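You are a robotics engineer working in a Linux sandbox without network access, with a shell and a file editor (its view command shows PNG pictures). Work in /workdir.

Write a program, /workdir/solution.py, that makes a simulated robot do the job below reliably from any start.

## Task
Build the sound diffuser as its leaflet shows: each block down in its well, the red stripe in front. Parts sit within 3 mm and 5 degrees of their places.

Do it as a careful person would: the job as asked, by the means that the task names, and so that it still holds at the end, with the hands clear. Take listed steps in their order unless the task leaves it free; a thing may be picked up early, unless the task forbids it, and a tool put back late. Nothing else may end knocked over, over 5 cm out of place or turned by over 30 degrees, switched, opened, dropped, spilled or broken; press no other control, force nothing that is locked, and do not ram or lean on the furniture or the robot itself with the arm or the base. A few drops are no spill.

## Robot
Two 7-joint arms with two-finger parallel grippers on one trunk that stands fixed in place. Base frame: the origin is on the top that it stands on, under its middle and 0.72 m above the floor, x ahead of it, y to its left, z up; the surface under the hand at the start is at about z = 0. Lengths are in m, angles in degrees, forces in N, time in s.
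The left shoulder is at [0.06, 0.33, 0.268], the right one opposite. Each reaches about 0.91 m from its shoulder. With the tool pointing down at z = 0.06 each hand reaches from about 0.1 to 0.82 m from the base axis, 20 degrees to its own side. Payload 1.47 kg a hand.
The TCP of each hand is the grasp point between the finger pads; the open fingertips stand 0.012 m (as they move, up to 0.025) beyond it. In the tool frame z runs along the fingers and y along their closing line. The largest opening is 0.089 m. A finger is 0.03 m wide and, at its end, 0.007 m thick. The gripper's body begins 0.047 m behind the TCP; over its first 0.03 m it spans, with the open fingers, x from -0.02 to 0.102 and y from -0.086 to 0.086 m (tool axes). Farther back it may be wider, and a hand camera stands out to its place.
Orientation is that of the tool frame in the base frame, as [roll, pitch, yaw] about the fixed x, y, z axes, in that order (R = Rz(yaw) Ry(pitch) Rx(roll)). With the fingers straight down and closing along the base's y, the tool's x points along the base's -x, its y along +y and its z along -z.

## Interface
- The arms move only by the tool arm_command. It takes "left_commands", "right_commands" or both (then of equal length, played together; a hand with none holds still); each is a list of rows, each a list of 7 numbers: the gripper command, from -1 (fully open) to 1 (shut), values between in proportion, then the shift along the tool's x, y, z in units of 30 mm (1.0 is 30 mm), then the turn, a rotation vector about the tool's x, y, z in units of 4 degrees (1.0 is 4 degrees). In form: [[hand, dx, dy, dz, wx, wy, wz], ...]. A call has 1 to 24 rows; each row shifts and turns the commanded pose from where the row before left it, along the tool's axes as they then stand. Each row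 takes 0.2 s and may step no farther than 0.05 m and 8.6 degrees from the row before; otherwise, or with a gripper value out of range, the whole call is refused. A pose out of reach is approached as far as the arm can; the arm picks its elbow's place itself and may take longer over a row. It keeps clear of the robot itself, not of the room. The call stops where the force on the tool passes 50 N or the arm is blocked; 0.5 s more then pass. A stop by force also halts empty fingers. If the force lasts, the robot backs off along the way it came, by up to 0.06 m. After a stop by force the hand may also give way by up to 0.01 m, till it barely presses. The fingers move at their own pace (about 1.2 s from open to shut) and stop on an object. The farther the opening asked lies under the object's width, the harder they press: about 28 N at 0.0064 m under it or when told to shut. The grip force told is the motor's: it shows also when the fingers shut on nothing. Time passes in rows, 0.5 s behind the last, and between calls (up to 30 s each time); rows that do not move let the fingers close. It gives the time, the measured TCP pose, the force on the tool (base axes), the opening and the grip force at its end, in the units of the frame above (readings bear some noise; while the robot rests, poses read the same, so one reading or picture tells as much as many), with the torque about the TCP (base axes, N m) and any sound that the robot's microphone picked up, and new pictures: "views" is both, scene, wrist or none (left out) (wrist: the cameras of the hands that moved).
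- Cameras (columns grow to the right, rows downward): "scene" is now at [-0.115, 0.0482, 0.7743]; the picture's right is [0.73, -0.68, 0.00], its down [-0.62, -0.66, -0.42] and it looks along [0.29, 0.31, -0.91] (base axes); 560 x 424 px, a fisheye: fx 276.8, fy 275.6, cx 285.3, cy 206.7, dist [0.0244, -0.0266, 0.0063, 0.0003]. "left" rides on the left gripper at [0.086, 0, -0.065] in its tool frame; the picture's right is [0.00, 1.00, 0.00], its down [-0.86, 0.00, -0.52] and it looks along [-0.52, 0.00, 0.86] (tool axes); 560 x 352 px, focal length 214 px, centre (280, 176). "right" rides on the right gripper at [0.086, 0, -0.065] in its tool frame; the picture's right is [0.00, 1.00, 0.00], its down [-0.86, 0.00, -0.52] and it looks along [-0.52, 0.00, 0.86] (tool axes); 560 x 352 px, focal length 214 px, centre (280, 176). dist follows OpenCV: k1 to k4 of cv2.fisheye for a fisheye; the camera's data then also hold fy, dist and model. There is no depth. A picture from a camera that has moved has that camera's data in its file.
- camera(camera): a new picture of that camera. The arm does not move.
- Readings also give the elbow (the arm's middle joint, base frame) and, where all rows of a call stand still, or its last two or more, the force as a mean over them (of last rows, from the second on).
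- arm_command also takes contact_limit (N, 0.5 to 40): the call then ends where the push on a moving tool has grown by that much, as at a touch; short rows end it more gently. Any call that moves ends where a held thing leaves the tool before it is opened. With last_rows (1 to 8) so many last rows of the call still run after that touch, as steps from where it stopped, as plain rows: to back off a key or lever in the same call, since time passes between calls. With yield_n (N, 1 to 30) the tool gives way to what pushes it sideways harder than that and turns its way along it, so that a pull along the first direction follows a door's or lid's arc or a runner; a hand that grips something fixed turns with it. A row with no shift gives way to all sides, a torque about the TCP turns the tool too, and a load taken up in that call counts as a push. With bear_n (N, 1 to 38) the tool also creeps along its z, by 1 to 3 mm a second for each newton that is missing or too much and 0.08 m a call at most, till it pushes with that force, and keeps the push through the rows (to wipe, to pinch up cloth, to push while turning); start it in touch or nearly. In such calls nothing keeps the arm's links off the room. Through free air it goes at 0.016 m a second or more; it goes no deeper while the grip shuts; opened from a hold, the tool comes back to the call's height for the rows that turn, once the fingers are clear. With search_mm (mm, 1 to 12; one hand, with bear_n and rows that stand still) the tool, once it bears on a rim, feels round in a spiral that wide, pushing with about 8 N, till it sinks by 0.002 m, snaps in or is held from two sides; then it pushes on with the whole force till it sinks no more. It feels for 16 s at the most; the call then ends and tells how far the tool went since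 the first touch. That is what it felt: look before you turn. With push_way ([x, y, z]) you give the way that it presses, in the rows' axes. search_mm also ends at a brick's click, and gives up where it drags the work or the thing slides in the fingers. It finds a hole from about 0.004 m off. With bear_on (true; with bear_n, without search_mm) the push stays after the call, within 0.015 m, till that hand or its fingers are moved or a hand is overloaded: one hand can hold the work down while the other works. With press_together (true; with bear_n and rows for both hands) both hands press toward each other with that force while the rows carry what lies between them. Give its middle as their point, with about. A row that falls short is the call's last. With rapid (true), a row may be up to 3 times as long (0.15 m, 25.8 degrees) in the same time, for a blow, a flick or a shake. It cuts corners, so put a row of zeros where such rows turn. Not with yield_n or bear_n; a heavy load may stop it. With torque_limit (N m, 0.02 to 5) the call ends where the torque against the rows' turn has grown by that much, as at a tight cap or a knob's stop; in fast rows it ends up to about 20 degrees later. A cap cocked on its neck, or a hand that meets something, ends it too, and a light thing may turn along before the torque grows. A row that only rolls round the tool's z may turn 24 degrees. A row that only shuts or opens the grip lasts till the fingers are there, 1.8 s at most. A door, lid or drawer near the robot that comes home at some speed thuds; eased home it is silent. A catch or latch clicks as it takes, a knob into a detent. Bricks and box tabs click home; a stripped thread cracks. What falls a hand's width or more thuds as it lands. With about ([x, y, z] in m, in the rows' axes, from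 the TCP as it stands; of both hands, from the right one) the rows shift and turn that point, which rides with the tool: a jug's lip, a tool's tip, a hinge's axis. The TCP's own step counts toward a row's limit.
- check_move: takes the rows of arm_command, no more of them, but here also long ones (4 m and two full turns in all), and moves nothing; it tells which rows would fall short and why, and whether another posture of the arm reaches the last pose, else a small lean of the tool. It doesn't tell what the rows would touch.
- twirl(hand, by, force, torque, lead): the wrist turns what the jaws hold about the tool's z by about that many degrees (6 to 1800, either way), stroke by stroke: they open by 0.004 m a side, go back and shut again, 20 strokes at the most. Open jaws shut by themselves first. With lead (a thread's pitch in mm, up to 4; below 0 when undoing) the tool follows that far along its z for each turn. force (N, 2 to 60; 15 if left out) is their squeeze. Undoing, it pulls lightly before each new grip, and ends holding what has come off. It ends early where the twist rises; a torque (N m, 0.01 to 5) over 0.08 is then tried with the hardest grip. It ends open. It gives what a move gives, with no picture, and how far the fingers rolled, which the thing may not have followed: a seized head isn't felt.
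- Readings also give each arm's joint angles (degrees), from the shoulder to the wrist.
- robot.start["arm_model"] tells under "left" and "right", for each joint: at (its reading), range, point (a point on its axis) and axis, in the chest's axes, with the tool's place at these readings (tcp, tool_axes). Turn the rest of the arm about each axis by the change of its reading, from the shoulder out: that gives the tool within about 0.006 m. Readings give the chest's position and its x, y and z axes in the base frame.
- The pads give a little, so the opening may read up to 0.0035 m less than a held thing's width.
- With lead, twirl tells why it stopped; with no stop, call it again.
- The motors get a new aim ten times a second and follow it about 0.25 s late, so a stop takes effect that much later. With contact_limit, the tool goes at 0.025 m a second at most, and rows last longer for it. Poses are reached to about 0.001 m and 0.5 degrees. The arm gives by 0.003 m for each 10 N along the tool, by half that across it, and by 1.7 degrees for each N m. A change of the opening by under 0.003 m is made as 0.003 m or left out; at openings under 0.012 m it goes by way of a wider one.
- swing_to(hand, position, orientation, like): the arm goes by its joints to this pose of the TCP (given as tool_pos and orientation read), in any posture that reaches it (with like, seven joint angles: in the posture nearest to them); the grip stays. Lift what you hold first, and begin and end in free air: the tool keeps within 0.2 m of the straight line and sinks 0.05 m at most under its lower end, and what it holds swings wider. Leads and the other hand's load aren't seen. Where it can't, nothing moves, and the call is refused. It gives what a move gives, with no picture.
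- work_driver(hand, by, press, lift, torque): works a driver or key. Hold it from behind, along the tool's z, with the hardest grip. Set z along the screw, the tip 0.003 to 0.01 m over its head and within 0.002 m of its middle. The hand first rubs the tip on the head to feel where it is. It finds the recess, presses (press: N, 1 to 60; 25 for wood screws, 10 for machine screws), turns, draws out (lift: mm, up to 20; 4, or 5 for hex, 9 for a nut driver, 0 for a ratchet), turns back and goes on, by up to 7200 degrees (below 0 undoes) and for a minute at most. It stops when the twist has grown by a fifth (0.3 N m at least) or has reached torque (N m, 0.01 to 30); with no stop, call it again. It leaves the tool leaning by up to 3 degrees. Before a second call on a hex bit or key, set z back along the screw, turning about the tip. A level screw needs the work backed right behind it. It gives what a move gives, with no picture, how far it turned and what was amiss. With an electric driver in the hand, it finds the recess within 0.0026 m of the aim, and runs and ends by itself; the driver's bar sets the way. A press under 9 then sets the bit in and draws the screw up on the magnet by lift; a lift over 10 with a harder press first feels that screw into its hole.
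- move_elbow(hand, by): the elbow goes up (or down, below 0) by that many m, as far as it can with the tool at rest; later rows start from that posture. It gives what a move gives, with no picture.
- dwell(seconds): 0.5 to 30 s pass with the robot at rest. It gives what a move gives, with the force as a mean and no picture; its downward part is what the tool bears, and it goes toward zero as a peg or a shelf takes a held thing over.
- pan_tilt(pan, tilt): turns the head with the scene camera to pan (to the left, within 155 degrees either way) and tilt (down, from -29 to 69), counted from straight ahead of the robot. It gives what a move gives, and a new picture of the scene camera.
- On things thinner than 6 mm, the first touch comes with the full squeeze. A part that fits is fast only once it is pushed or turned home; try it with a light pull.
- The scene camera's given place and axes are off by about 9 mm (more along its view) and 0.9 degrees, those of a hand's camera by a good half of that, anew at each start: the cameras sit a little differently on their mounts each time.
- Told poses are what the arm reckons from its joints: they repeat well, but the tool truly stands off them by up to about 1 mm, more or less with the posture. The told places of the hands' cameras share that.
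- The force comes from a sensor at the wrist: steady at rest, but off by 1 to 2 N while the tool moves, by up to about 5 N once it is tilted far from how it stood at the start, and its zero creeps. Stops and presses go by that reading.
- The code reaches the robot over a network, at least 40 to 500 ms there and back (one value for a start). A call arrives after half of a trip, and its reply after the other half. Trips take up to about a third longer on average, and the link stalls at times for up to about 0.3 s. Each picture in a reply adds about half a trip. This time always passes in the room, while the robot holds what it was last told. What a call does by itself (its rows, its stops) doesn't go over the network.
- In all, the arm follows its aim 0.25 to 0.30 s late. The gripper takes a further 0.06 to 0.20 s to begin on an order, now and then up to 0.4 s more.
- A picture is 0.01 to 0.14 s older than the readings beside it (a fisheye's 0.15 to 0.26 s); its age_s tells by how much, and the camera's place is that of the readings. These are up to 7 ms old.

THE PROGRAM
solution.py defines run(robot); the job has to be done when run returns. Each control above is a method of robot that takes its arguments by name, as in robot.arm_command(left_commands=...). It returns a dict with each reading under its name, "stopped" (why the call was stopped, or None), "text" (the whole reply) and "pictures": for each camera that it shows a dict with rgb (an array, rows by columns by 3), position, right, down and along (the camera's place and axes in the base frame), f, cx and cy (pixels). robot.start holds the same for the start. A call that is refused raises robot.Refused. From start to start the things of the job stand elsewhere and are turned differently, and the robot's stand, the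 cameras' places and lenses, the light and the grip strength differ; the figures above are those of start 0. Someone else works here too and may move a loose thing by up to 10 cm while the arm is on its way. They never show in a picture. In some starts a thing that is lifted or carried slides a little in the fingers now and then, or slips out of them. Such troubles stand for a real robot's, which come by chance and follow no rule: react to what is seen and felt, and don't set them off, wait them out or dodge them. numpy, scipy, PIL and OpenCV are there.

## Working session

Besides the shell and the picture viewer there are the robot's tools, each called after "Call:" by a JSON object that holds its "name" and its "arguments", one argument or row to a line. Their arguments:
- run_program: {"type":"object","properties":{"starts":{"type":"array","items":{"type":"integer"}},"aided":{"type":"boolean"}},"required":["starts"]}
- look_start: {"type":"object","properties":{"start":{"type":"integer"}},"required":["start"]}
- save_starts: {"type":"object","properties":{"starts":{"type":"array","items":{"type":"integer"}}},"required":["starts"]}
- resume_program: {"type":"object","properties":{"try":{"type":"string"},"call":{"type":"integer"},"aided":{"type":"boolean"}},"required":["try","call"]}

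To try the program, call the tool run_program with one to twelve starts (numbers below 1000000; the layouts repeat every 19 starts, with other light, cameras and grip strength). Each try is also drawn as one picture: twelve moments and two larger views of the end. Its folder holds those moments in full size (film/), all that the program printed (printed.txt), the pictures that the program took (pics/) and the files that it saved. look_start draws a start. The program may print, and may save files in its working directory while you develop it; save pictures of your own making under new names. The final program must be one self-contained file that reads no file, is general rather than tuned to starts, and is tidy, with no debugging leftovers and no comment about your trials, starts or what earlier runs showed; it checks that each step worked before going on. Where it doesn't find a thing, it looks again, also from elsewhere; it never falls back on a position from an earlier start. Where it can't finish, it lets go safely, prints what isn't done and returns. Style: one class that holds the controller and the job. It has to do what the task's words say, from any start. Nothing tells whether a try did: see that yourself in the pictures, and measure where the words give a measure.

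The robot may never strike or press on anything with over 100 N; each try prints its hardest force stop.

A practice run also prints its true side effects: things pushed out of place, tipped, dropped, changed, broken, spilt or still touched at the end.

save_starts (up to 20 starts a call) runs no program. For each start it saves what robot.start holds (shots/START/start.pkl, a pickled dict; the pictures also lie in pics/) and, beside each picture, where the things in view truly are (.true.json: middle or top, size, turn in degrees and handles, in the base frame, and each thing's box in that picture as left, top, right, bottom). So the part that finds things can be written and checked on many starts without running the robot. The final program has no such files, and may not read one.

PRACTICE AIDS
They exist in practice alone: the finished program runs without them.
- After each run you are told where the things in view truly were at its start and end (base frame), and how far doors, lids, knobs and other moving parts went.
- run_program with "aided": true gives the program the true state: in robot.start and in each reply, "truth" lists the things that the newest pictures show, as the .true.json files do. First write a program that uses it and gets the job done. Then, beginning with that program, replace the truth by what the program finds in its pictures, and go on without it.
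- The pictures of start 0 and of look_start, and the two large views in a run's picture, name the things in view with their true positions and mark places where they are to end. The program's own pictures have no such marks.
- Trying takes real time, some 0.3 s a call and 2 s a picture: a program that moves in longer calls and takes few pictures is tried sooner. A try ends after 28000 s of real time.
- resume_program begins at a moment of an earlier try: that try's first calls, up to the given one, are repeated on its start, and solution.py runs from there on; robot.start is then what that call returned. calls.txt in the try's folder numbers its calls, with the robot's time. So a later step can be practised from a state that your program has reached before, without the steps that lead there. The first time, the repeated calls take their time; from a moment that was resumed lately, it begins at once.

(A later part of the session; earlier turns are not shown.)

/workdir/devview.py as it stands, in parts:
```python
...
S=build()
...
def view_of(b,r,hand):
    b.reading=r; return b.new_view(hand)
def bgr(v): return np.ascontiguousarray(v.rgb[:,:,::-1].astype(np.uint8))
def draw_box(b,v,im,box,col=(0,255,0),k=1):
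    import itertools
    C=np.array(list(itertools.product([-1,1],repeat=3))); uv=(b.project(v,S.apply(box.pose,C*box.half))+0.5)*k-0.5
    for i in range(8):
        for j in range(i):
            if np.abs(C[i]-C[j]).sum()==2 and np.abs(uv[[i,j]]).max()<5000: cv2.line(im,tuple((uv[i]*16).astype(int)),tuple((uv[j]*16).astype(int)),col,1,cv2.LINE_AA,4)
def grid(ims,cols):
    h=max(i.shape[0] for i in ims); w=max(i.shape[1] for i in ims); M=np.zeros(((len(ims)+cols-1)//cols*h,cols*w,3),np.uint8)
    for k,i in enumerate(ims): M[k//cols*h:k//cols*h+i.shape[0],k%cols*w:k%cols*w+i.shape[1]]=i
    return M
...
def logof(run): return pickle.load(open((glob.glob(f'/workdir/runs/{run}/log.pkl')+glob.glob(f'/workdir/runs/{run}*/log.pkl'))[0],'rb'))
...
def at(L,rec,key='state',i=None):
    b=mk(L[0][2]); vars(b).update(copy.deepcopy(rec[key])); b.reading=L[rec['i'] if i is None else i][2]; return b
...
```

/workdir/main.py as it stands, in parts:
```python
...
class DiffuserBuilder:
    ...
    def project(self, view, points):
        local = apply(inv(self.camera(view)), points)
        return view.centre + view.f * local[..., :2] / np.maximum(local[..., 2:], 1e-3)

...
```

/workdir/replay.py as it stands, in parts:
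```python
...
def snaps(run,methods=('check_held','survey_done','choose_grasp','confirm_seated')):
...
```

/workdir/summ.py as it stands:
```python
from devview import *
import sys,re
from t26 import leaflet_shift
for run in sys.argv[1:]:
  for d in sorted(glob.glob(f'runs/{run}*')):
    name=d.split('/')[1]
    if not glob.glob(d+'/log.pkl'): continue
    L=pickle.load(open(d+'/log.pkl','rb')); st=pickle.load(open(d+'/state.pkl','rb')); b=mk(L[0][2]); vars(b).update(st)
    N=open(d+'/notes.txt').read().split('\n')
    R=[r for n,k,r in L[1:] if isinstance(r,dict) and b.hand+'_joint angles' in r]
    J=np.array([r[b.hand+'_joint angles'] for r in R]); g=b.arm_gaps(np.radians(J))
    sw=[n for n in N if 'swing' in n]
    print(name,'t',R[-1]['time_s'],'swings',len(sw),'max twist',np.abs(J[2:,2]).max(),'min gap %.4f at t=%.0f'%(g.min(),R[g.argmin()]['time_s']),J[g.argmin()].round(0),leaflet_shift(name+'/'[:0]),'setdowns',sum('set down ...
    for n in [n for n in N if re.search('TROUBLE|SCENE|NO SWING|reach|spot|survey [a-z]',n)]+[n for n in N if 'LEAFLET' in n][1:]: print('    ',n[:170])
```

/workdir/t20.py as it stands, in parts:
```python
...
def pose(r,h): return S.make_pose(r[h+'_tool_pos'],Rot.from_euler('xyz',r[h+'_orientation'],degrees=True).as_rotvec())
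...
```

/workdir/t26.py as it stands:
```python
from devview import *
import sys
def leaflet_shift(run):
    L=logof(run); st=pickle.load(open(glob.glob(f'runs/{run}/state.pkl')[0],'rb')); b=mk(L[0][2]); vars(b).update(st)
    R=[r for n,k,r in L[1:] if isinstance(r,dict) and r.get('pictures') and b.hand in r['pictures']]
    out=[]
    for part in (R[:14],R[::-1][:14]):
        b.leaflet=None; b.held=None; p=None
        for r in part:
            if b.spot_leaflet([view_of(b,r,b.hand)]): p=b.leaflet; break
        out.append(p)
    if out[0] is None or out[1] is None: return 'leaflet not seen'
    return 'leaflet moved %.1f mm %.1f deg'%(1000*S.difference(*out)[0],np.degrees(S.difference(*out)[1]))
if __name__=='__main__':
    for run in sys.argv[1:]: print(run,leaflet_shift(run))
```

```bash
cd /workdir; python3 summ.py 018; cat runs/018_start10/notes.txt | cut -c1-200 | sed -n 1,200p
```

```text
018_start10 t 1183.9 swings 17 max twist 28.5 min gap 0.0072 at t=181 [-22.  58.  -5.  60.  -2.  59.  67.] leaflet moved 1.1 mm 0.5 deg setdowns 2 retries 1
     [219] TROUBLE stopped in row 3 (left hand): the held thing left the tool; the commanded pose is now the measured one
     [253] survey y[0.381 0.255 0.058]24 views 6 count 16
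     [268] TROUBLE the yellow block is not where it was
     [300] survey y[0.381 0.255 0.059]26 views 6 count 16
     [316] TROUBLE the yellow block is not where it was
     [347] survey y[0.381 0.255 0.059]26 views 6 count 16
     [362] TROUBLE the yellow block is not where it was
     [393] survey y[0.381 0.255 0.059]26 views 6 count 16
     [409] TROUBLE the yellow block is not where it was
     [440] survey y[0.381 0.255 0.059]26 views 6 count 16
     [446] TROUBLE the yellow block is not where it was
     [477] survey y[0.381 0.255 0.06 ]22 views 6 count 16
     [611] TROUBLE stopped in row 3 (left hand): the held thing left the tool; the commanded pose is now the measured one
     [651] survey y[0.369 0.239 0.032]48 t[0.406 0.157 0.02 ]90 views 6 count 16
     [689] TROUBLE no yellow block can be taken
     [721] survey y[0.369 0.239 0.032]48 t[0.675 0.304 0.02 ]90 views 6 count 16
     [721] TROUBLE no yellow block can be taken
     [751] survey y[0.369 0.239 0.032]48 t[0.675 0.304 0.02 ]90 views 6 count 16
     [751] TROUBLE no yellow block can be taken
     [781] survey y[0.369 0.239 0.032]48 t[0.675 0.304 0.02 ]90 views 6 count 16
     [831] TROUBLE the fingers did not close on the block
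     [864] survey y[0.369 0.239 0.032]48 t[0.675 0.304 0.02 ]90 views 6 count 16
     [1184] survey y[0.369 0.239 0.032]48 views 6 count 16
018_start11 t 615.0 swings 15 max twist 25.6 min gap 0.0030 at t=140 [-34.  51.  -1.  74.   4.  48. -17.] leaflet moved 0.4 mm 0.0 deg setdowns 0 retries 0
018_start4 t 657.7 swings 21 max twist 22.6 min gap 0.0129 at t=229 [-22.  46.  -4.  82.   4.  53. -14.] leaflet moved 0.2 mm 0.1 deg setdowns 0 retries 0
     [75] TROUBLE the fingers did not close on the block
018_start7 t 790.6 swings 25 max twist 35.1 min gap 0.1874 at t=733 [ 26.  19.   3. 117.  -1.  45.   6.] leaflet moved 1.0 mm 0.0 deg setdowns 3 retries 1
018_start8 t 797.7 swings 14 max twist 30.4 min gap 0.0150 at t=156 [-33.  48.  -0.  78.   0.  54. -74.] leaflet moved 0.2 mm 0.0 deg setdowns 3 retries 0
     [352] TROUBLE stopped in row 5 (left hand): the held thing left the tool; the commanded pose is now the measured one
     [379] survey b[0.588 0.197 0.02 ]90 views 6 count 16
     [484] TROUBLE stopped in row 3 (left hand): the held thing left the tool; the commanded pose is now the measured one
     [534] TROUBLE stopped in row 3 (left hand): the held thing left the tool; the commanded pose is now the measured one
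     [566] survey t[0.423 0.187 0.02 ]90 views 6 count 16
[10] swing [   4  -34  -27  122  -14   88 -116] [ -32  -29   -2  122   -1   86 -131] 1.8 s None
[13] swing [-43 -19  16 122   5  76 151] [-25 -18   1 122   0  76 137] 1.5 s None
[41] LEAFLET [0.346 0.356]
[54] survey  views 8 count 16
[68] take white at [0.5925 0.2015 0.015 ] moved 0.9 lean 0 heading -16 open 0.064 cost -0.78
[80] held [ 0.2 -0.4 -0.2] [ 0.   0.5 -0. ] share 1.00 fits 10
[80] board [-0.3  0.3] [  0.92  64.     1.   117.  ]
[88] push (3, 0) 0 False high 0.3 off [-0.7  0.3] F [0.0, 0.3, 2.0] 
[91] push (3, 0) 1 False high 0.2 off [-0.3  0.3] F [-0.9, 0.8, 9.0] 
[92] held [ 0.1 -0.6 -0.7] [0.  0.1 0. ] share 0.90 fits 5
[99] take white at [0.6713 0.326  0.015 ] moved 0.1 lean 0 heading 41 open 0.064 cost -0.82
[112] held [ 0.1 -0.2 -0.3] [0.  0.8 0. ] share 0.99 fits 10
[112] board [ 0.5 -0.3] [  0.88  77.     0.99 123.  ]
[120] push (2, 3) 0 False high -0.1 off [-0.6 -0.1] F [-1.9, 0.8, 7.4] 
[121] held [ 0.1 -0.1 -0.1] [0.  0.4 0. ] share 1.00 fits 5
[128] take white at [0.6417 0.5837 0.015 ] moved 0.3 lean 0 heading 50 open 0.064 cost -0.82
[146] held [ 0.4  0.2 -0.5] [ 0.  -0.5  0. ] share 1.00 fits 10
[146] board [0.  0.2] [  1.    84.     0.93 106.  ]
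[154] push (0, 1) 0 False high 9.4 off [0.3 1. ] F [-0.6, 1.9, 5.4] 
[157] push (0, 1) 1 False high -0.2 off [-0.7  1. ] F [-0.8, 1.4, 6.8] 
[158] held [ 0.4  0.5 -0.5] [-0.  -0.3  0. ] share 0.96 fits 5
[170] swing [-16  46 -14  66   4  66  48] [-23  45  -2  66  -6  65  53] 1.3 s None
[173] take white at [0.6875 0.6543 0.015 ] moved 0.8 lean 7 heading 64 open 0.064 cost -0.58
[188] held [-0.1 -0.8 -0.6] [0.  0.4 0. ] share 0.97 fits 10
[188] board [-0.2 -0.2] [  0.91 107.     0.98  80.  ]
[196] push (1, 2) 0 False high 9.5 off [ 0.  -0.3] F [-1.2, 0.4, 7.3] 
[199] push (1, 2) 1 False high 1.1 off [-1.2 -0.2] F [1.9, 1.8, 0.8] 
[202] push (1, 2) 2 False high -0.1 off [-0.8  0. ] F [-0.2, 1.0, 7.9] 
[203] held [ 0.2 -0.6  0. ] [0. 0. 0.] share 1.00 fits 5
[210] take yellow at [0.4202 0.2192 0.026 ] moved 0.7 lean 0 heading 112 open 0.064 cost -0.86
[219] TROUBLE stopped in row 3 (left hand): the held thing left the tool; the commanded pose is now the measured one
[253] seated white (3, 0) dz 1.6 share 0.93 n 147
[253] seated white (2, 3) dz 1.2 share 0.92 n 172
[253] seated white (0, 1) dz 0.9 share 0.98 n 172
[253] seated white (1, 2) dz 1.1 share 0.91 n 164
[253] survey y[0.381 0.255 0.058]24 views 6 count 16
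[268] TROUBLE the yellow block is not where it was
[271] swing [-14 -25  20 155  25  50  57] [  5 -24   1 155  14  47  65] 1.5 s None
[300] seated white (3, 0) dz 1.4 share 0.92 n 140
[300] seated white (2, 3) dz 1.3 share 0.87 n 172
[300] seated white (0, 1) dz 1.1 share 0.92 n 172
[300] seated white (1, 2) dz 1.4 share 0.82 n 176
[300] survey y[0.381 0.255 0.059]26 views 6 count 16
[314] swing [-18 -25  22 153  28  52  48] [  4 -23   1 154  16  48  57] 1.5 s None
[316] TROUBLE the yellow block is not where it was
[347] seated white (3, 0) dz 1.5 share 0.94 n 146
[347] seated white (2, 3) dz 1.2 share 0.87 n 172
[347] seated white (0, 1) dz 0.9 share 0.88 n 172
[347] seated white (1, 2) dz 1.2 share 0.85 n 164
[347] survey y[0.381 0.255 0.059]26 views 6 count 16
[360] swing [-20 -25  24 153  28  52  48] [  3 -23   1 154  17  49  57] 1.6 s None
[362] TROUBLE the yellow block is not where it was
[393] seated white (3, 0) dz 1.5 share 0.90 n 147
[393] seated white (2, 3) dz 1.2 share 0.92 n 172
[393] seated white (0, 1) dz 1.0 share 0.97 n 172
[393] seated white (1, 2) dz 1.2 share 0.90 n 164
[393] survey y[0.381 0.255 0.059]26 views 6 count 16
[407] swing [-21 -25  25 153  29  52  48] [  4 -23   1 154  16  48  57] 1.5 s None
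[409] TROUBLE the yellow block is not where it was
[440] seated white (3, 0) dz 2.0 share 0.92 n 147
[440] seated white (2, 3) dz 1.8 share 0.73 n 184
[440] seated white (0, 1) dz 1.3 share 0.92 n 172
[440] seated white (1, 2) dz 1.7 share 0.79 n 176
[440] survey y[0.381 0.255 0.059]26 views 6 count 16
[446] TROUBLE the yellow block is not where it was
[477] seated white (3, 0) dz 1.8 share 0.93 n 147
[477] seated white (2, 3) dz 1.2 share 0.80 n 172
[477] seated white (0, 1) dz 1.0 share 0.80 n 172
[477] seated white (1, 2) dz 1.1 share 0.77 n 164
[477] survey y[0.381 0.255 0.06 ]22 views 6 count 16
[484] take yellow at [0.3766 0.2547 0.0578] moved 9.3 lean 17 heading 81 open 0.064 cost -0.40
[490] take yellow at [0.3745 0.2543 0.0495] moved 9.1 lean 17 heading -12 open 0.064 cost 0.05
[492] take yellow at [0.3729 0.2545 0.0478] moved 5.4 lean 15 heading -13 open 0.05 cost 0.01
[494] take yellow at [0.3708 0.2545 0.0446] moved 8.3 lean 21 heading -11 open 0.05 cost -0.08
[497] take yellow at [0.3694 0.2534 0.0409] moved 9.4 lean 30 heading -8 open 0.064 cost -0.07
[502] take yellow at [0.5057 0.2246 0.026 ] moved 0.2 lean 0 heading -76 open 0.064 cost -1.02
[514] swing [  12   11  -20  115    5   55 -102] [  -4   10   -4  115    1   54 -100] 1.6 s None
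[516] held [-0.4  0.3 -0. ] [ 0.  -0.5  0. ] share 1.00 fits 10
[516] board [ 0.2 -0. ] [  0.89 150.     0.84  81.  ]
[524] push (0, 3) 0 False high -0.2 off [0.4 0.8] F [-0.9, 0.2, 6.8] 
[525] held [-0.2  0.   0.1] [ 0.  -0.5  0. ] share 1.00 fits 5
[534] take yellow at [0.4822 0.5442 0.026 ] moved 0.4 lean 0 heading -21 open 0.064 cost -1.02
[546] held [-0.1  0.1  0.1] [0.  0.8 0. ] share 0.98 fits 10
[546] board [-0.6  0.3] [  0.91 125.     1.    82.  ]
[554] push (1, 0) 0 False high -0.2 off [1.  0.2] F [-0.4, 0.4, 6.3] 
[555] held [0.  0.2 0.3] [0.  0.7 0. ] share 0.93 fits 5
[562] take yellow at [0.5574 0.5462 0.026 ] moved 0.3 lean 0 heading -10 open 0.064 cost -1.02
[578] held [-0.2 -0.6 -4.6] [0.  0.2 0. ] share 0.94 fits 10
[578] board [0.2 0.1] [  0.84 148.     1.    65.  ]
[586] push (3, 2) 0 False high 0.4 off [-0.3 -0. ] F [-1.5, 2.3, 6.4] 
[587] held [-0.1 -0.2 -0.2] [0.  0.1 0. ] share 1.00 fits 5
[597] swing [ 19 -33 -23 163  13  38 -26] [ -2 -30  -1 162  31  43 -39] 1.5 s None
[599] take yellow at [0.3687 0.2523 0.0357] moved 6.3 lean 27 heading -8 open 0.064 cost 0.10
[604] take teal at [0.4381 0.1448 0.048 ] moved 0.7 lean 0 heading 19 open 0.064 cost -1.02
[611] TROUBLE stopped in row 3 (left hand): the held thing left the tool; the commanded pose is now the measured one
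[616] swing [  0  -9  25 129   4  59  16] [ 25  -8   1 129   0  59  19] 1.6 s None
[630] swing [-14   4 -22  98   2  77  69] [-25   4 -10  98   1  77  70] 1.6 s None
[651] seated white (3, 0) dz 1.6 share 0.93 n 148
[651] seated white (2, 3) dz 1.1 share 0.92 n 172
[651] seated white (0, 1) dz 0.8 share 0.95 n 172
[651] seated white (1, 2) dz 1.0 share 0.88 n 164
[651] seated yellow (0, 3) dz 0.5 share 0.94 n 198
[651] seated yellow (1, 0) dz 0.4 share 0.93 n 160
[651] seated yellow (3, 2) dz 0.8 share 0.94 n 204
[651] survey y[0.369 0.239 0.032]48 t[0.406 0.157 0.02 ]90 views 6 count 16
[664] swing [  3  -6  22 139   3  46  24] [ 26  -5   0 138   0  46  26] 1.5 s None
[665] take teal at [0.4057 0.1571 0.02  ] moved 0.7 lean 0 heading 26 open 0.064 cost 1.34
[681] held [0.4 0.6 0.5] [ 0.   0.6 -0. ] share 0.97 fits 10
[687] set down at [0.674 0.305 0.02 ] high 0.0 lean 0
[689] TROUBLE no yellow block can be taken
[721] seated white (3, 0) dz 1.8 share 0.92 n 146
[721] seated white (2, 3) dz 1.3 share 0.91 n 172
[721] seated white (0, 1) dz 1.0 share 0.94 n 172
[721] seated white (1, 2) dz 1.2 share 0.88 n 164
[721] seated yellow (0, 3) dz 0.6 share 0.97 n 198
[721] seated yellow (1, 0) dz 0.6 share 0.94 n 161
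[721] seated yellow (3, 2) dz 1.0 share 0.93 n 204
[721] survey y[0.369 0.239 0.032]48 t[0.675 0.304 0.02 ]90 views 6 count 16
[721] TROUBLE no yellow block can be taken
[751] seated white (3, 0) dz 1.7 share 0.91 n 146
[751] seated white (2, 3) dz 1.3 share 0.93 n 172
[751] seated white (0, 1) dz 0.9 share 0.93 n 172
[751] seated white (1, 2) dz 1.2 share 0.89 n 164
[751] seated yellow (0, 3) dz 0.5 share 0.97 n 198
[751] seated yellow (1, 0) dz 0.8 share 0.94 n 157
[751] seated yellow (3, 2) dz 1.0 share 0.94 n 204
[751] survey y[0.369 0.239 0.032]48 t[0.675 0.304 0.02 ]90 views 6 count 16
[751] TROUBLE no yellow block can be taken
[781] seated white (3, 0) dz 1.5 share 0.90 n 145
[781] seated white (2, 3) dz 1.1 share 0.90 n 172
[781] seated white (0, 1) dz 0.8 share 0.94 n 172
[781] seated white (1, 2) dz 1.0 share 0.87 n 164
[781] seated yellow (0, 3) dz 0.4 share 0.97 n 198
[781] seated yellow (1, 0) dz 0.1 share 0.92 n 161
[781] seated yellow (3, 2) dz 0.8 share 0.94 n 204
[781] survey y[0.369 0.239 0.032]48 t[0.675 0.304 0.02 ]90 views 6 count 16
[789] take brown at [0.4091 0.5108 0.037 ] moved 0.2 lean 0 heading 59 open 0.064 cost -1.02
[801] held [-0.2  0.  -0.3] [ 0.  -0.5  0. ] share 0.79 fits 10
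[801] board [-0.   0.1] [  0.91 222.     1.    67.  ]
[809] push (2, 0) 0 False high -0.3 off [-0.3  0.1] F [-3.2, 0.5, 9.0] 
[810] held [-0.5 -0.1 -0.1] [ 0.  -0.1  0. ] share 0.92 fits 5
[823] take brown at [0.5103 0.1376 0.037 ] moved 0.6 lean 0 heading -57 open 0.064 cost -1.02
[831] TROUBLE the fingers did not close on the block
[864] seated white (3, 0) dz 1.3 share 0.98 n 122
[864] seated white (2, 3) dz 1.3 share 0.91 n 172
[864] seated white (0, 1) dz 0.9 share 0.96 n 172
[864] seated white (1, 2) dz 1.2 share 0.89 n 164
[864] seated yellow (0, 3) dz 0.6 share 0.96 n 198
[864] seated yellow (1, 0) dz 0.1 share 0.93 n 136
[864] seated yellow (3, 2) dz 0.9 share 0.95 n 204
[864] seated brown (2, 0) dz 0.5 share 0.80 n 134
[864] survey y[0.369 0.239 0.032]48 t[0.675 0.304 0.02 ]90 views 6 count 16
[873] take brown at [0.4808 0.2014 0.037 ] moved 0.3 lean 0 heading 28 open 0.064 cost -1.02
[886] held [0.2 0.  0.5] [ 0. -0.  0.] share 0.89 fits 10
[886] board [-0.3  0.1] [  0.96 203.     0.94  62.  ]
[894] push (1, 1) 0 False high -0.4 off [0.6 0.6] F [-0.2, 0.8, 5.7] 
[895] held [-0.3  0.1  0.1] [0.  0.2 0. ] share 0.93 fits 5
[902] take brown at [0.5157 0.651  0.037 ] moved 0.7 lean 0 heading -47 open 0.064 cost -1.02
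[914] held [-0.2  0.1 -0. ] [0.  0.3 0. ] share 0.96 fits 10
[914] board [0.1 0.2] [  0.96 153.     0.96  57.  ]
[923] push (0, 2) 0 False high -0.1 off [0.2 0.3] F [0.2, 0.6, 5.4] 
[924] held [-0.3  0.   0.1] [0.  0.5 0. ] share 0.94 fits 5
[935] take brown at [0.6162 0.0763 0.037 ] moved 0.6 lean 0 heading 97 open 0.064 cost -1.02
[949] held [ 0.5 -0.2 -0.9] [0.1 0.4 0.1] share 0.81 fits 10
[949] board [0.4 0.1] [  0.98 127.     0.79  14.  ]
[958] push (3, 3) 0 False high -0.1 off [-0.5  0.4] F [-0.5, 1.0, 5.0] 
[959] held [ 0.  -0.3 -0.6] [ 0.  -0.4  0. ] share 0.74 fits 5
[968] take teal at [0.3103 0.0802 0.048 ] moved 0.7 lean 7 heading -61 open 0.064 cost -0.84
[981] held [-0.4 -0.2  0.1] [ 0.  -0.5  0. ] share 0.91 fits 10
[981] board [-0.5 -0. ] [  0.91 172.     1.    29.  ]
[990] push (0, 0) 0 False high -0.1 off [0.3 0.4] F [1.5, 1.4, 2.8] 
[993] push (0, 0) 1 False high -0.2 off [0.5 0.5] F [-0.8, 0.2, 8.0] 
[994] held [ 0.1 -0.   0.7] [0.1 0.5 0. ] share 0.82 fits 5
[1002] swing [-20  -5 -14 133  -2  55  40] [-29  -5  -5 133  -2  54  39] 1.4 s None
[1005] swing [-36  -4 -11 133  -1  52  71] [-36  -4 -11 133  -1  52  71] 1.2 s None
[1007] swing [-36  -4 -11 133  -1  52  71] [-36  -4 -11 133  -1  52  71] 1.2 s None
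[1009] take teal at [0.3476 0.6409 0.048 ] moved 0.5 lean 0 heading 70 open 0.064 cost -1.02
[1023] held [-0.3 -0.1  0.2] [ 0. -1.  0.] share 0.83 fits 10
[1023] board [ 0.3 -0. ] [  0.87 231.     1.    32.  ]
[1033] push (3, 1) 0 False high 3.5 off [-0.9  0.4] F [0.5, 1.2, -0.7] 
[1036] push (3, 1) 1 False high -0.1 off [0.2 0.1] F [-0.6, 1.2, 8.0] 
[1037] held [-0.2  0.3  0.2] [ 0.  -0.2  0. ] share 0.79 fits 5
[1043] swing [ -5   1  20 128   0  52  73] [ -5   1  20 128   0  52  73] 1.4 s None
[1047] swing [  4  12  28 115  -7  55  48] [ 32  10  -1 115   0  55  43] 1.7 s None
[1048] take teal at [0.4915 0.0697 0.048 ] moved 0.4 lean 0 heading 44 open 0.064 cost -1.02
[1061] held [-0.6  0.6 -0.4] [ 0.  -0.1  0. ] share 0.90 fits 10
[1061] board [-0.2 -0.6] [  0.81 255.     0.95  21.  ]
[1070] push (2, 2) 0 False high 3.4 off [0.2 0.7] F [1.2, 1.2, -0.1] 
[1073] push (2, 2) 1 False high -0.0 off [0.7 1. ] F [-0.8, 1.2, 7.3] 
[1074] held [-0.6  0.4  0.2] [ 0. -0.  0.] share 0.80 fits 5
[1084] take teal at [0.6753 0.3035 0.02  ] moved 0.7 lean 40 heading 96 open 0.064 cost 0.40
[1105] held [-0.5 -0.1 -1.5] [-0.  -0.1  0. ] share 0.78 fits 10
[1113] set down at [0.494 0.165 0.048] high 1.4 lean 50
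[1123] take teal at [0.4949 0.166  0.048 ] moved 1.8 lean 0 heading 20 open 0.064 cost -1.02
[1140] held [-0.1  0.4 -0. ] [-0.   0.2  0. ] share 0.96 fits 10
[1140] board [0.2 1.6] [  0.91 250.     1.     7.  ]
[1149] push (1, 3) 0 False high -0.1 off [-0.3 -0.2] F [-2.9, 0.9, 7.0] 
[1150] held [-0.4  0.5 -0. ] [ 0.  -0.7  0. ] share 0.89 fits 5
[1184] seated white (3, 0) dz 1.7 share 1.00 n 73
[1184] seated white (2, 3) dz 0.5 share 0.91 n 77
```

View /workdir/runs/018_start10/film.png

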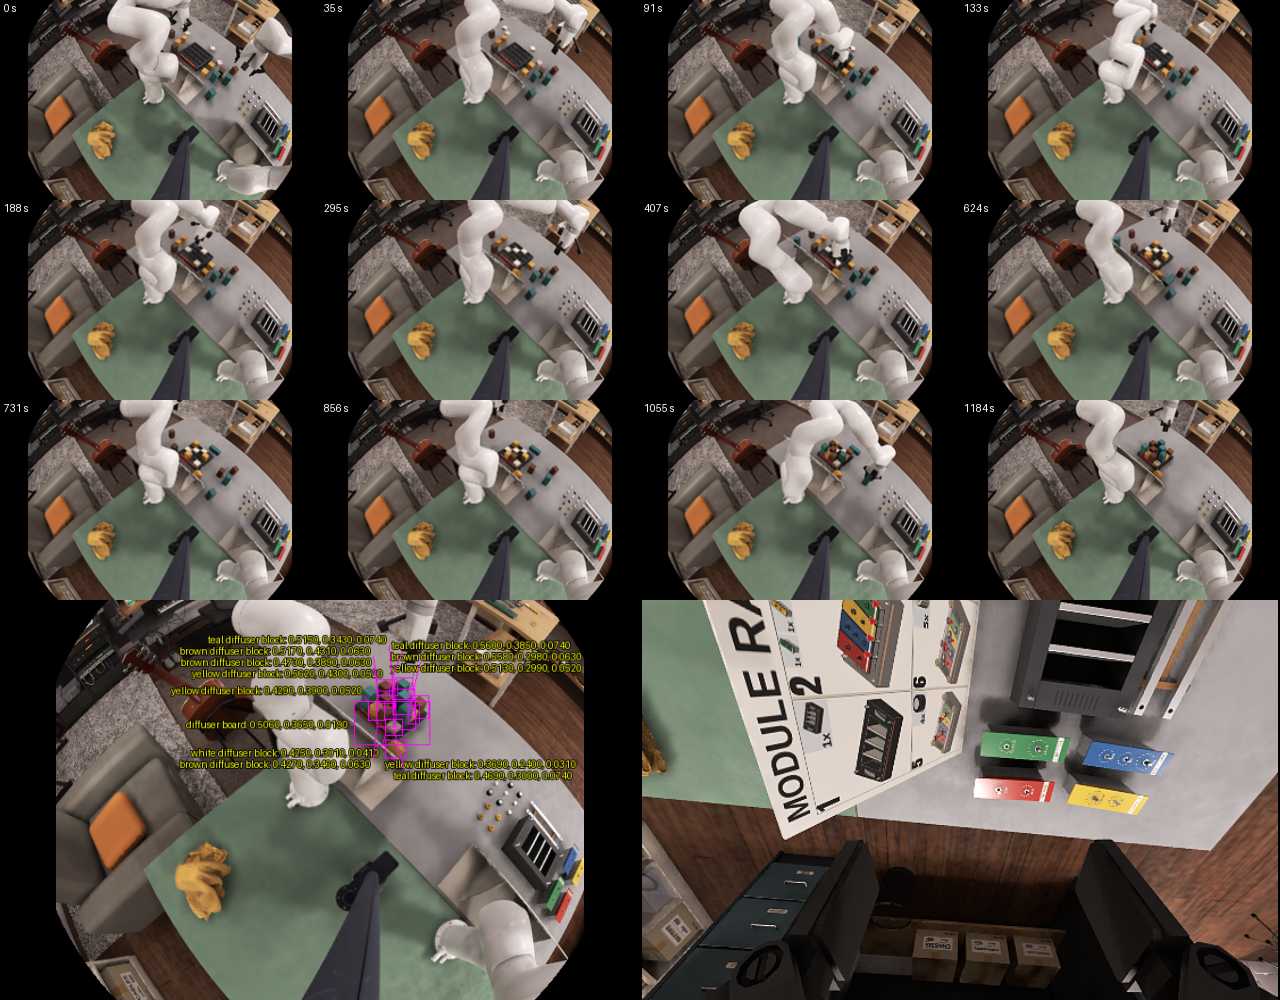

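```bash
cd /workdir; cat devview.py; cat replay.py; cat calls.py; ls runs/018_start10; ls runs/018_start10/pics | head -100 | tr '\n' ' '
```

```text
import sys, pickle, json, glob, importlib, types, numpy as np, cv2
np.set_printoptions(precision=4,suppress=True,linewidth=160)
def build():
    src=''.join(open(f).read() for f in sorted(glob.glob('/workdir/src/p[0-9]*.py')))
    open('/workdir/main.py','w').write(src)
    sys.path.insert(0,'/workdir'); import main; return main
S=build()
PAL=np.array([[40,0,40],[150,150,150],[60,60,60],[0,0,255],[255,255,255],[0,200,255],[30,70,130],[160,160,0]],np.uint8)
def mk(start): return S.DiffuserBuilder(types.SimpleNamespace(start=start))
def view_of(b,r,hand):
    b.reading=r; return b.new_view(hand)
def bgr(v): return np.ascontiguousarray(v.rgb[:,:,::-1].astype(np.uint8))
def draw_box(b,v,im,box,col=(0,255,0),k=1):
    import itertools
    C=np.array(list(itertools.product([-1,1],repeat=3))); uv=(b.project(v,S.apply(box.pose,C*box.half))+0.5)*k-0.5
    for i in range(8):
        for j in range(i):
            if np.abs(C[i]-C[j]).sum()==2 and np.abs(uv[[i,j]]).max()<5000: cv2.line(im,tuple((uv[i]*16).astype(int)),tuple((uv[j]*16).astype(int)),col,1,cv2.LINE_AA,4)
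def grid(ims,cols):
    h=max(i.shape[0] for i in ims); w=max(i.shape[1] for i in ims); M=np.zeros(((len(ims)+cols-1)//cols*h,cols*w,3),np.uint8)
    for k,i in enumerate(ims): M[k//cols*h:k//cols*h+i.shape[0],k%cols*w:k%cols*w+i.shape[1]]=i
    return M
def shot(s): return pickle.load(open(f'/workdir/shots/{s}/start.pkl','rb'))
def logof(run): return pickle.load(open((glob.glob(f'/workdir/runs/{run}/log.pkl')+glob.glob(f'/workdir/runs/{run}*/log.pkl'))[0],'rb'))
def from_log(run):
    L=logof(run); b=mk(L[0][2]); R=[r for n,k,r in L[1:] if isinstance(r,dict) and r.get('pictures')]
    b.hand=list(R[0]['pictures'])[0]
    return b,R,L
def true_things(R):
    T={}
    for r in R:
        for t in r.get('truth',[]): T[(t['name'],tuple(np.round(t['centre'],2)))]=t
    return list(T.values())
def true_board(T):
    tb=[t for t in T if t['name']=='diffuser board'][-1]; y=np.radians(tb['yaw'])
    return S.make_pose([*(np.array(tb['centre'][:2])+0.012*np.array([np.sin(y),-np.cos(y)])),0],[0,0,y])
def draw_matches(b,v,im,ms,k,tol=1.5):
    for m in ms:
        for p,e,f in zip(b.project(v,m.points),m.error,m.found):
            cv2.circle(im,tuple(((p+0.5)*k).astype(int)),1,(0,255,0) if f and abs(e)<tol else ((0,255,255) if f else (0,0,255)),-1)
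def block_errors(b,T):
    out=[]
    for k in b.blocks:
        C=[t for t in T if t['name'].startswith(S.NAMES[k.colour]+' diffuser')]
        t=min(C,key=lambda t:np.linalg.norm(k.pose[:3,3]-t['centre'])); d=(k.pose[:3,3]-t['centre'])*1000
        a=(np.degrees(S.yaw_of(k.pose))-t['yaw']+45)%90-45
        out.append((S.NAMES[k.colour][0],d,a,np.degrees(np.arccos(min(1,abs(k.pose[2,2])))),getattr(k,'share',0)))
    return out
def plot_top(b,k=900,extra=()):
    c=b.board[:2,3]; im=np.full((int(.7*k),int(.9*k),3),120,np.uint8)
    f=lambda P:np.stack([(c[1]-P[...,1]+.45)*k,(c[0]-P[...,0]+.35)*k],-1).astype(np.int32)
    import itertools
    C=np.array(list(itertools.product([-1,1],repeat=3)))
    if b.spots is not None:
        for p in f(b.spots): cv2.circle(im,tuple(p),1,(0,255,0),-1)
    for x in b.fixtures()[1:]+b.blocks: cv2.fillConvexPoly(im,cv2.convexHull(f(S.apply(x.pose,C*x.half))),PAL[getattr(x,'colour',2)].tolist())
    for x in extra: cv2.polylines(im,[cv2.convexHull(f(S.apply(x.pose,C*x.half)))],True,(255,0,255))
    return im
import copy
from replay import snaps
def at(L,rec,key='state',i=None):
    b=mk(L[0][2]); vars(b).update(copy.deepcopy(rec[key])); b.reading=L[rec['i'] if i is None else i][2]; return b
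def true_held(b,r):
    C=[t for t in r.get('truth',[]) if t['name'].startswith(S.NAMES[b.held.colour]+' diffuser')]
    p=(b.tool_pose()@b.held.pose)[:3,3]
    return min(C,key=lambda t:np.linalg.norm(p-t['centre'])) if C else None
"""Replay a run's own solution against its log; snapshot the state at chosen methods."""
import sys, glob, pickle, copy, importlib.util, io, contextlib, os
class Refused(Exception): pass
class End(BaseException): pass
class Rob:
    Refused=Refused
    def __init__(s,L): s.L=L; s.i=0; s.start=L[0][2]
    def __getattr__(s,name):
        def call(**kw):
            s.i+=1
            if s.i>=len(s.L): raise End
            assert s.L[s.i][0]==name,(s.i,name,s.L[s.i][0])
            if isinstance(s.L[s.i][2],str): raise Refused(s.L[s.i][2])
            return s.L[s.i][2]
        return call
def snaps(run,methods=('check_held','survey_done','choose_grasp','confirm_seated')):
    d=glob.glob(f'/workdir/runs/{run}')[0]; f=d+'/snaps.pkl'
    if os.path.exists(f): return pickle.load(open(f,'rb'))
    spec=importlib.util.spec_from_file_location('sol',d+'/solution.py'); M=importlib.util.module_from_spec(spec); spec.loader.exec_module(M)
    rob=Rob(pickle.load(open(d+'/log.pkl','rb'))); b=M.DiffuserBuilder(rob); out=[]
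    def state(): return copy.deepcopy({k:v for k,v in vars(b).items() if k not in ('robot','reading','notes','debug2') and not callable(v)})
    def hook(name):
        f=getattr(b,name)
        def g(*a,**k):
            rec=dict(name=name,i=rob.i,t=b.reading['time_s'],state=state()); out.append(rec)
            try: return f(*a,**k)
            finally: rec['after']=state(); rec['j']=rob.i
        setattr(b,name,g)
    for m in ('check_held','measure_held','survey','choose_grasp','take','insert','set_down'):
        if hasattr(b,m): hook(m)
    with contextlib.redirect_stdout(io.StringIO()):
        try: b.build()
        except End: pass
    pickle.dump(out,open(f,'wb')); return out
if __name__=='__main__':
    for r in sys.argv[1:]: print(r,len(snaps(r)))
import sys
from devview import *
L=logof(sys.argv[1]); t0,t1=float(sys.argv[2]),float(sys.argv[3])
for i,(n,k,r) in enumerate(L):
    if not isinstance(r,dict) or not (t0<=r.get('time_s',-1)<=t1): continue
    h=k.get('hand') or ('left' if 'left_commands' in k else 'right')
    rows=k.get(h+'_commands',[]); o=''.join(' %s=%s'%(a[:4],v) for a,v in k.items() if a in('contact_limit','bear_n'))
    print(i,r['time_s'],n[:5],len(rows),o,'P' if r.get('pictures') else '',r[h+'_tool_pos'],[round(x) for x in r[h+'_orientation']],'F',r[h+'_contact_force'],'o',r[h+'_opening'],'j',[round(x) for x in r[h+'_joint angles']],(r['stopped'] or '')[:int(sys.argv[4]) if len(sys.argv)>4 else 70])
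calls.txt
film
film.png
log.pkl
notes.txt
pics
printed.txt
solution.py
state.pkl
000_left.json 000_left.png 000_right.json 000_right.png 000_scene.json 000_scene.png 010_left.json 010_left.png 014_left.json 014_left.png 017_left.json 017_left.png 021_left.json 021_left.png 023_left.json 023_left.png 027_left.json 027_left.png 030_left.json 030_left.png 035_left.json 035_left.png 040_left.json 040_left.png 046_left.json 046_left.png 054_left.json 054_left.png 058_left.json 058_left.png 066_left.json 066_left.png 071_left.json 071_left.png 075_left.json 075_left.png 085_left.json 085_left.png 091_left.json 091_left.png 101_left.json 101_left.png 108_left.json 108_left.png 116_left.json 116_left.png 119_left.json 119_left.png 129_left.json 129_left.png 132_left.json 132_left.png 135_left.json 135_left.png 138_left.json 138_left.png 140_left.json 140_left.png 144_left.json 144_left.png 151_left.json 151_left.png 155_left.json 155_left.png 159_left.json 159_left.png 161_left.json 161_left.png 164_left.json 164_left.png 166_left.json 166_left.png 170_left.json 170_left.png 178_left.json 178_left.png 181_left.json 181_left.png 184_left.json 184_left.png 187_left.json 187_left.png 190_left.json 190_left.png 192_left.json 192_left.png 196_left.json 196_left.png 203_left.json 203_left.png 207_left.json 207_left.png 210_left.json 210_left.png 212_left.json 212_left.png 215_left.json 215_left.png 218_left.json 218_left.png 
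```

```bash
cd /workdir; cat > t32.py <<'E'
from devview import *
run='018_start10'
L=logof(run); S_=snaps(run)
sv=[s for s in S_ if s['name']=='survey']
print([(s['t'],s['i'],s['j']) for s in sv])
# truth of fallen yellow over time
last=None
for i,(n,k,r) in enumerate(L):
    if isinstance(r,dict):
        for t in r.get('truth',[]):
            if t['name'].startswith('yellow') and np.linalg.norm(np.array(t['centre'][:2])-[0.375,0.245])<0.04:
                key=(tuple(t['centre']),t.get('yaw'),t.get('tilt'))
                if key!=last: print(i,r['time_s'],{k:v for k,v in t.items() if k not in('name','box','size')}); last=key
ims=[]
for s in (sv[1],sv[7]):
    b=at(L,s,'after')
    idx=[i for i in range(s['i']+1,s['j']+1) if isinstance(L[i][2],dict) and L[i][2].get('pictures')]
    yb=[k for k in b.blocks if k.colour==S.YELLOW and np.linalg.norm(k.pose[:2,3]-[0.375,0.245])<0.04][0]
    for i in idx:
        v=view_of(b,L[i][2],b.hand); k=4
        im=cv2.resize(bgr(v),None,fx=k,fy=k,interpolation=cv2.INTER_CUBIC); draw_box(b,v,im,yb,k=k)
        c=(b.project(v,yb.pose[:3,3])*k).astype(int)
        im=cv2.copyMakeBorder(im,2000,2000,2000,2000,0); c=np.clip(c,-1500,3500)+2000
        ims.append(im[c[1]-150:c[1]+150,c[0]-150:c[0]+150])
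cv2.imwrite('tmp.png',grid(ims,4))
E
python3 t32.py
```

```text
[(13.4, 7, 27), (222.0, 98, 113), (269.1, 120, 136), (316.8, 144, 159), (363.4, 167, 182), (410.2, 190, 205), (447.4, 208, 223), (614.5, 285, 304), (691.1, 320, 335), (723.9, 336, 350), (753.9, 351, 365), (832.7, 389, 405), (1152.3, 532, 547)]
96 218.8 {'centre': [0.369, 0.253, 0.035], 'yaw': 67.0, 'tilt': 59, 'foot_top_z': [-0.001, 0.071]}
283 611.3 {'centre': [0.371, 0.239, 0.032], 'yaw': 64.0, 'tilt': 42, 'foot_top_z': [-0.001, 0.064]}
284 613.4 {'centre': [0.369, 0.24, 0.031], 'yaw': 64.0, 'tilt': 47, 'foot_top_z': [-0.001, 0.064]}
```

View /workdir/tmp.png

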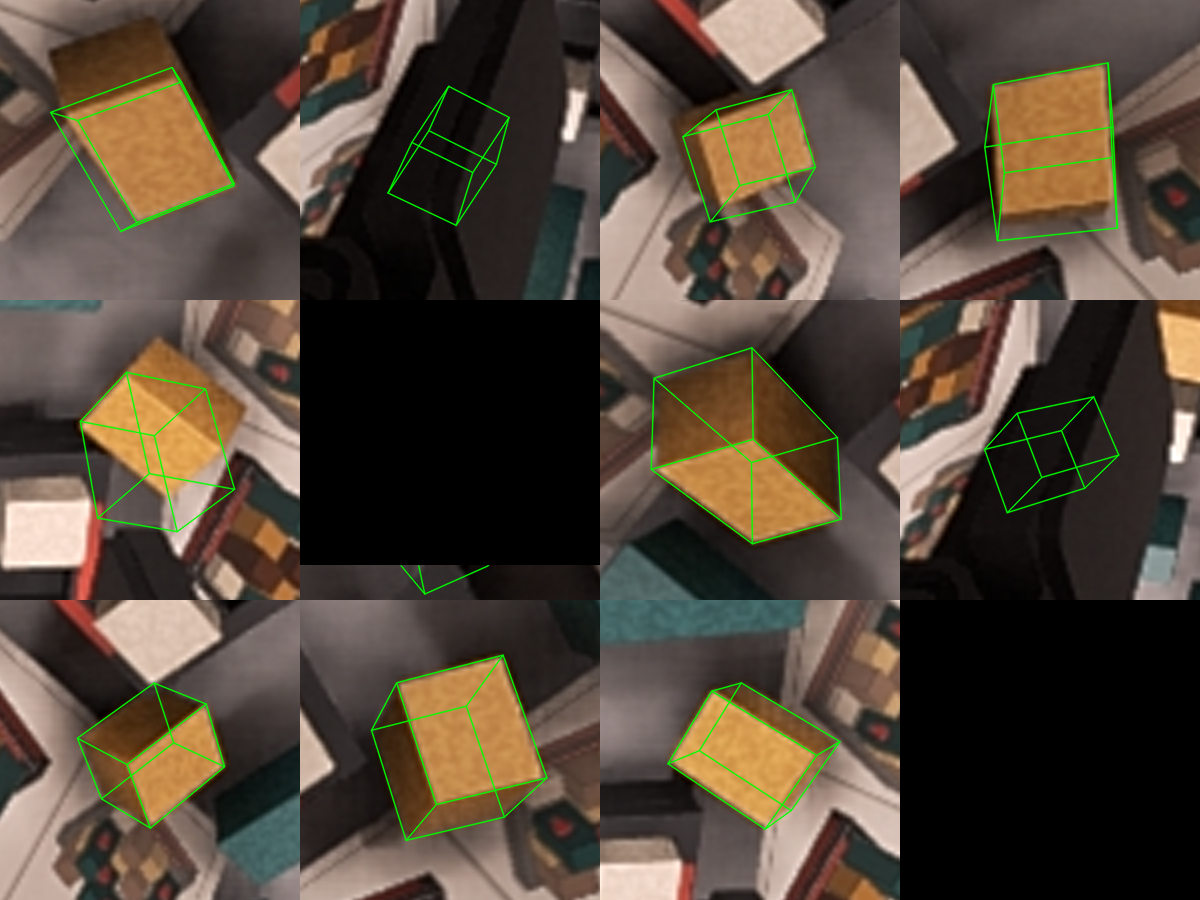

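```bash
cd /workdir; cat t29.py; ls runs | tr '\n' ' '; cat ed.py; which gcc cc g++ clang
```

```text
# offline planner test: topple one block at a random moment of the job, then plan to the end
from devview import *
import sys,time
def sim(b,rng,out):
    while b.colour_due():
        c=b.colour_due(); t0=time.time(); g,away=b.choose_grasp(c)
        if g is None:
            out.append('DEAD'); b.dead_ends.append(c)
            for k in b.blocks: k.top=0
            continue
        k=g.block; tool=k.pose@g.hold; b.forget(k); odd=abs(k.pose[2,2])<.9
        if hasattr(k,'true') and k.true*(g.hold[:3,3]@[0,0,1]>0 or -1)<0: k.true=-1
        elif hasattr(k,'true'): k.true=1
        k.pose,k.top=g.held.pose,g.held.top; b.held=k
        pl=b.place_in_well(k,b.blocks) if k.colour==c else None
        tag='%s%.0f'%(S.NAMES[k.colour][0],np.degrees(S.lean_of(tool)))
        if pl: k.well=pl[0]; k.pose=b.seat(pl[0]); tag=tag+('!UPSIDE' if getattr(k,'true',1)<0 else '') if hasattr(k,'true') else ''
        else:
            import itertools
            for lying,aw in itertools.product((False,True),(away,[])):
                tl=b.place_on_table(k,b.blocks,lying,aw)
                if tl is not None: break
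            k.pose=tl@k.pose; k.moves+=1; k.top*=k.moves<2; tag+=('_' if lying else '^')+('*' if hasattr(k,'true') else '')
        b.held=None; b.blocks.append(k); out.append(tag+('(%.0fs)'%(time.time()-t0) if time.time()-t0>4 else ''))
        if len(out)>40: break
rng=np.random.default_rng(int(sys.argv[1]))
for run in sys.argv[3:]:
    L=logof(run); SN=[s for s in snaps(run) if s['name']=='choose_grasp']
    for rep in range(int(sys.argv[2])):
        b=at(L,SN[rng.integers(len(SN))]); b.misses=[]; b.feet={}
        if any(abs(k.pose[2,2])<.9 for k in b.blocks): continue
        for k in b.blocks: k.top=1
        own=[k for k in b.loose_blocks() if k.colour==b.colour_due()]; k=own[rng.integers(len(own))]; b.forget(k)
        for _ in range(500):
            a=rng.uniform(0,2*np.pi); f=rng.uniform(0,1)*(rng.uniform()<.4); p=k.pose[:3,3]*(1-f)+b.board[:3,3]*f
            P=S.make_pose([*(p[:2]+(k.half[2]+rng.uniform(.02,.05))*np.array([np.cos(a),np.sin(a)])),.02],[0,0,a+rng.normal()*.4])@S.make_pose(rotvec=[0,np.pi/2,0])
            n=S.make_block(k.colour,P,1)
            if S.box_gaps(*S.stack([n]),b.blocks+b.fixtures()[1:]).min()>0: break
        n.true=1; b.blocks.append(n); out=[]; t=time.time(); sim(b,rng,out)
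        print(run,S.NAMES[k.colour],P[:2,3].round(2),'%.0fs'%(time.time()-t),' '.join(o for o in out if o),flush=True)
002_start1 003_start10 004_start0 005_start0 006_start0 007_start0 008_start0 009_start0 010_start6 011_start0 011_start14 011_start6 012_start12 012_start14 012_start16 012_start5 012_start9 013_start0 014_start0 014_start12 014_start14 014_start5 014_start6 014_start9 015_start14 016_start0 016_start12 016_start16 016_start5 016_start6 016_start9 017_start1 017_start2 017_start3 017_start5 018_start10 018_start11 018_start4 018_start7 018_start8 def sub(f,a,b):
    f='/workdir/src/'+f; s=open(f).read(); assert s.count(a)==1,(f,a,s.count(a)); open(f,'w').write(s.replace(a,b))
def between(f,a,b,new):
    f='/workdir/src/'+f; s=open(f).read(); i=s.index(a); j=s.index(b,i) if b else len(s); open(f,'w').write(s[:i]+new+s[j:])
H,I,SEE,FIND,ARM,PLAN,JOB='p1_head.py p2_init.py p3_see.py p4_find.py p5_arm.py p6_plan.py p7_job.py'.split()which: no gcc in (/usr/local/sbin:/usr/local/bin:/usr/sbin:/usr/bin:/sbin:/bin)
which: no cc in (/usr/local/sbin:/usr/local/bin:/usr/sbin:/usr/bin:/sbin:/bin)
which: no g++ in (/usr/local/sbin:/usr/local/bin:/usr/sbin:/usr/bin:/sbin:/bin)
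which: no clang in (/usr/local/sbin:/usr/local/bin:/usr/sbin:/usr/bin:/sbin:/bin)
```

```bash
cd /workdir; cat t28.py; python3 t28.py 2>&1 | tail -30
```

```text
from devview import *
import sys
for d in sorted(glob.glob('runs/01[1-9]_*/log.pkl')+glob.glob('runs/0[2-9]*/log.pkl')):
    L=pickle.load(open(d,'rb'))
    for i,(n,k,r) in enumerate(L):
        if isinstance(r,dict) and r.get('stopped') and 'left the tool' in r['stopped'] and 'truth' in r:
            h='left' if 'left_commands' in k or k.get('hand')=='left' else 'right'
            prev=[x for _,_,x in L[:i] if isinstance(x,dict) and 'time_s' in x][-1]
            p0,p1=np.array(prev[h+'_tool_pos']),np.array(r[h+'_tool_pos'])
            T0=prev['truth']; held=[t for t in T0 if np.linalg.norm(np.array(t['centre'])-p0)<0.06 and 'block' in t['name']]
            held.sort(key=lambda t:np.linalg.norm(np.array(t['centre'])-p0))
            later=[x for _,_,x in L[i+2:i+9] if isinstance(x,dict) and x.get('truth')]
            new=[t for x in later[-1:] for t in x['truth'] if 'block' in t['name'] and all(np.linalg.norm(np.array(t['centre'])-u['centre'])>0.004 for u in T0)]
            print(d.split('/')[1],i,r['time_s'],'from',p0,'stop',p1,[(t['name'][:6],t['yaw']) for t in held[:1]],'->',[(t['name'][:6],t['centre'],t['yaw'],t['tilt']) for t in new])
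014_start0 81 287.8 from [0.4822 0.1966 0.0486] stop [0.4832 0.1962 0.1649] [('yellow', 46.0)] -> [('yellow', [0.431, 0.192, 0.02], 49.0, 90)]
014_start0 192 688.9 from [0.5557 0.1462 0.1855] stop [0.557  0.1452 0.1855] [('brown ', -90.0)] -> [('brown ', [0.557, 0.147, 0.037], -167.0, 0)]
014_start0 221 781.6 from [0.5567 0.1451 0.0702] stop [0.5572 0.1446 0.187 ] [('brown ', 0.0)] -> [('brown ', [0.543, 0.201, 0.02], -34.0, 90)]
014_start12 124 431.8 from [ 0.3035 -0.2419  0.1639] stop [ 0.3448 -0.324   0.165 ] [('yellow', 120.0)] -> [('white ', [0.254, -0.497, 0.041], -84.0, 0), ('white ', [0.38, -0.44, 0.041], 6.0, 0), ('yellow', [0.293, -0.449, 0.052], 96.0, 0), ('yellow', [0.321, -0.275, 0.026], 117.0, 0), ('yellow', [0.373, -0.606, 0.026], -107.0, 0), ('brown ', [0.441, -0.617, 0.037], -90.0, 0), ('brown ', [0.342, -0.679, 0.037], -25.0, 0)]
014_start12 261 901.7 from [ 0.3619 -0.4365  0.0728] stop [ 0.3623 -0.4359  0.16  ] [('white ', 8.0)] -> [('white ', [0.361, -0.426, 0.053], -42.0, 1), ('teal d', [0.507, -0.101, 0.048], -73.0, 0)]
014_start12 282 977.7 from [ 0.3595 -0.4281  0.0857] stop [ 0.3594 -0.4278  0.1596] [('white ', -42.0)] -> [('white ', [0.381, -0.423, 0.053], -33.0, 0), ('brown ', [0.441, -0.617, 0.037], -90.0, 0), ('brown ', [0.342, -0.679, 0.037], -25.0, 0)]
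014_start12 379 1285.6 from [ 0.3405 -0.6805  0.0796] stop [ 0.3406 -0.6795  0.2006] [('brown ', -25.0)] -> [('white ', [0.231, -0.498, 0.041], -82.0, 0), ('brown ', [0.418, -0.648, 0.02], -77.0, 90)]
014_start5 115 396.0 from [0.4963 0.6287 0.0701] stop [0.4956 0.629  0.1909] [('brown ', 73.0)] -> [('brown ', [0.46, 0.587, 0.02], -91.0, 90)]
014_start5 128 433.9 from [0.4472 0.3988 0.073 ] stop [0.4489 0.4056 0.1642] [('white ', 173.0)] -> [('white ', [0.444, 0.398, 0.046], 171.0, 20)]
014_start5 162 550.9 from [0.5383 0.1676 0.1611] stop [0.5376 0.1685 0.1534] [('white ', 0.0)] -> [('white ', [0.551, 0.124, 0.015], -12.0, 0)]
014_start9 188 702.7 from [0.5648 0.6132 0.3104] stop [0.5886 0.4439 0.3097] [('white ', -81.0)] -> [('white ', [0.716, 1.141, -0.7], -95.0, 0), ('white ', [0.596, 0.385, 0.041], -179.0, 0)]
016_start5 135 393.9 from [0.4927 0.2283 0.0578] stop [0.4925 0.2297 0.1743] [('yellow', -116.0)] -> [('yellow', [0.565, 0.233, 0.02], -60.0, 90)]
016_start5 179 505.1 from [0.493  0.5636 0.1638] stop [0.4988 0.5566 0.1639] [] -> [('yellow', [0.491, 0.563, 0.026], 83.0, 0)]
016_start9 98 274.4 from [0.6241 0.5476 0.1641] stop [0.6082 0.4185 0.1645] [('yellow', 100.0)] -> [('yellow', [0.623, 0.512, 0.026], 98.0, 0), ('teal d', [0.344, 0.64, 0.048], 103.0, 0)]
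017_start1 314 668.3 from [0.4929 0.0802 0.092 ] stop [0.4923 0.0803 0.2338] [('teal d', 74.0)] -> [('teal d', [0.378, 0.088, 0.02], 89.0, 90)]
017_start2 217 444.6 from [0.363  0.1545 0.2118] stop [0.4443 0.2816 0.2119] [('teal d', -48.0)] -> [('teal d', [0.43, 0.15, 0.02], -171.0, 90)]
018_start10 96 218.8 from [0.42   0.2198 0.0583] stop [0.4197 0.2194 0.1741] [('yellow', 95.0)] -> [('yellow', [0.369, 0.253, 0.035], 67.0, 59), ('teal d', [0.348, 0.641, 0.048], 117.0, 0)]
018_start10 283 611.3 from [0.4378 0.1454 0.0922] stop [0.4375 0.1455 0.2088] [('teal d', 83.0)] -> [('yellow', [0.369, 0.24, 0.031], 64.0, 47), ('teal d', [0.406, 0.158, 0.02], 90.0, 90)]
018_start8 177 351.7 from [0.5161 0.1217 0.1998] stop [0.56   0.273  0.2002] [('brown ', -4.0)] -> [('brown ', [0.588, 0.198, 0.02], 176.0, 90)]
018_start8 248 483.7 from [0.4001 0.1636 0.0925] stop [0.4001 0.1644 0.2123] [('teal d', 80.0)] -> [('teal d', [0.4, 0.152, 0.048], 100.0, 0)]
018_start8 275 534.4 from [0.3995 0.1516 0.0917] stop [0.399  0.1515 0.2117] [('teal d', 99.0)] -> [('teal d', [0.422, 0.187, 0.02], -114.0, 90)]
```

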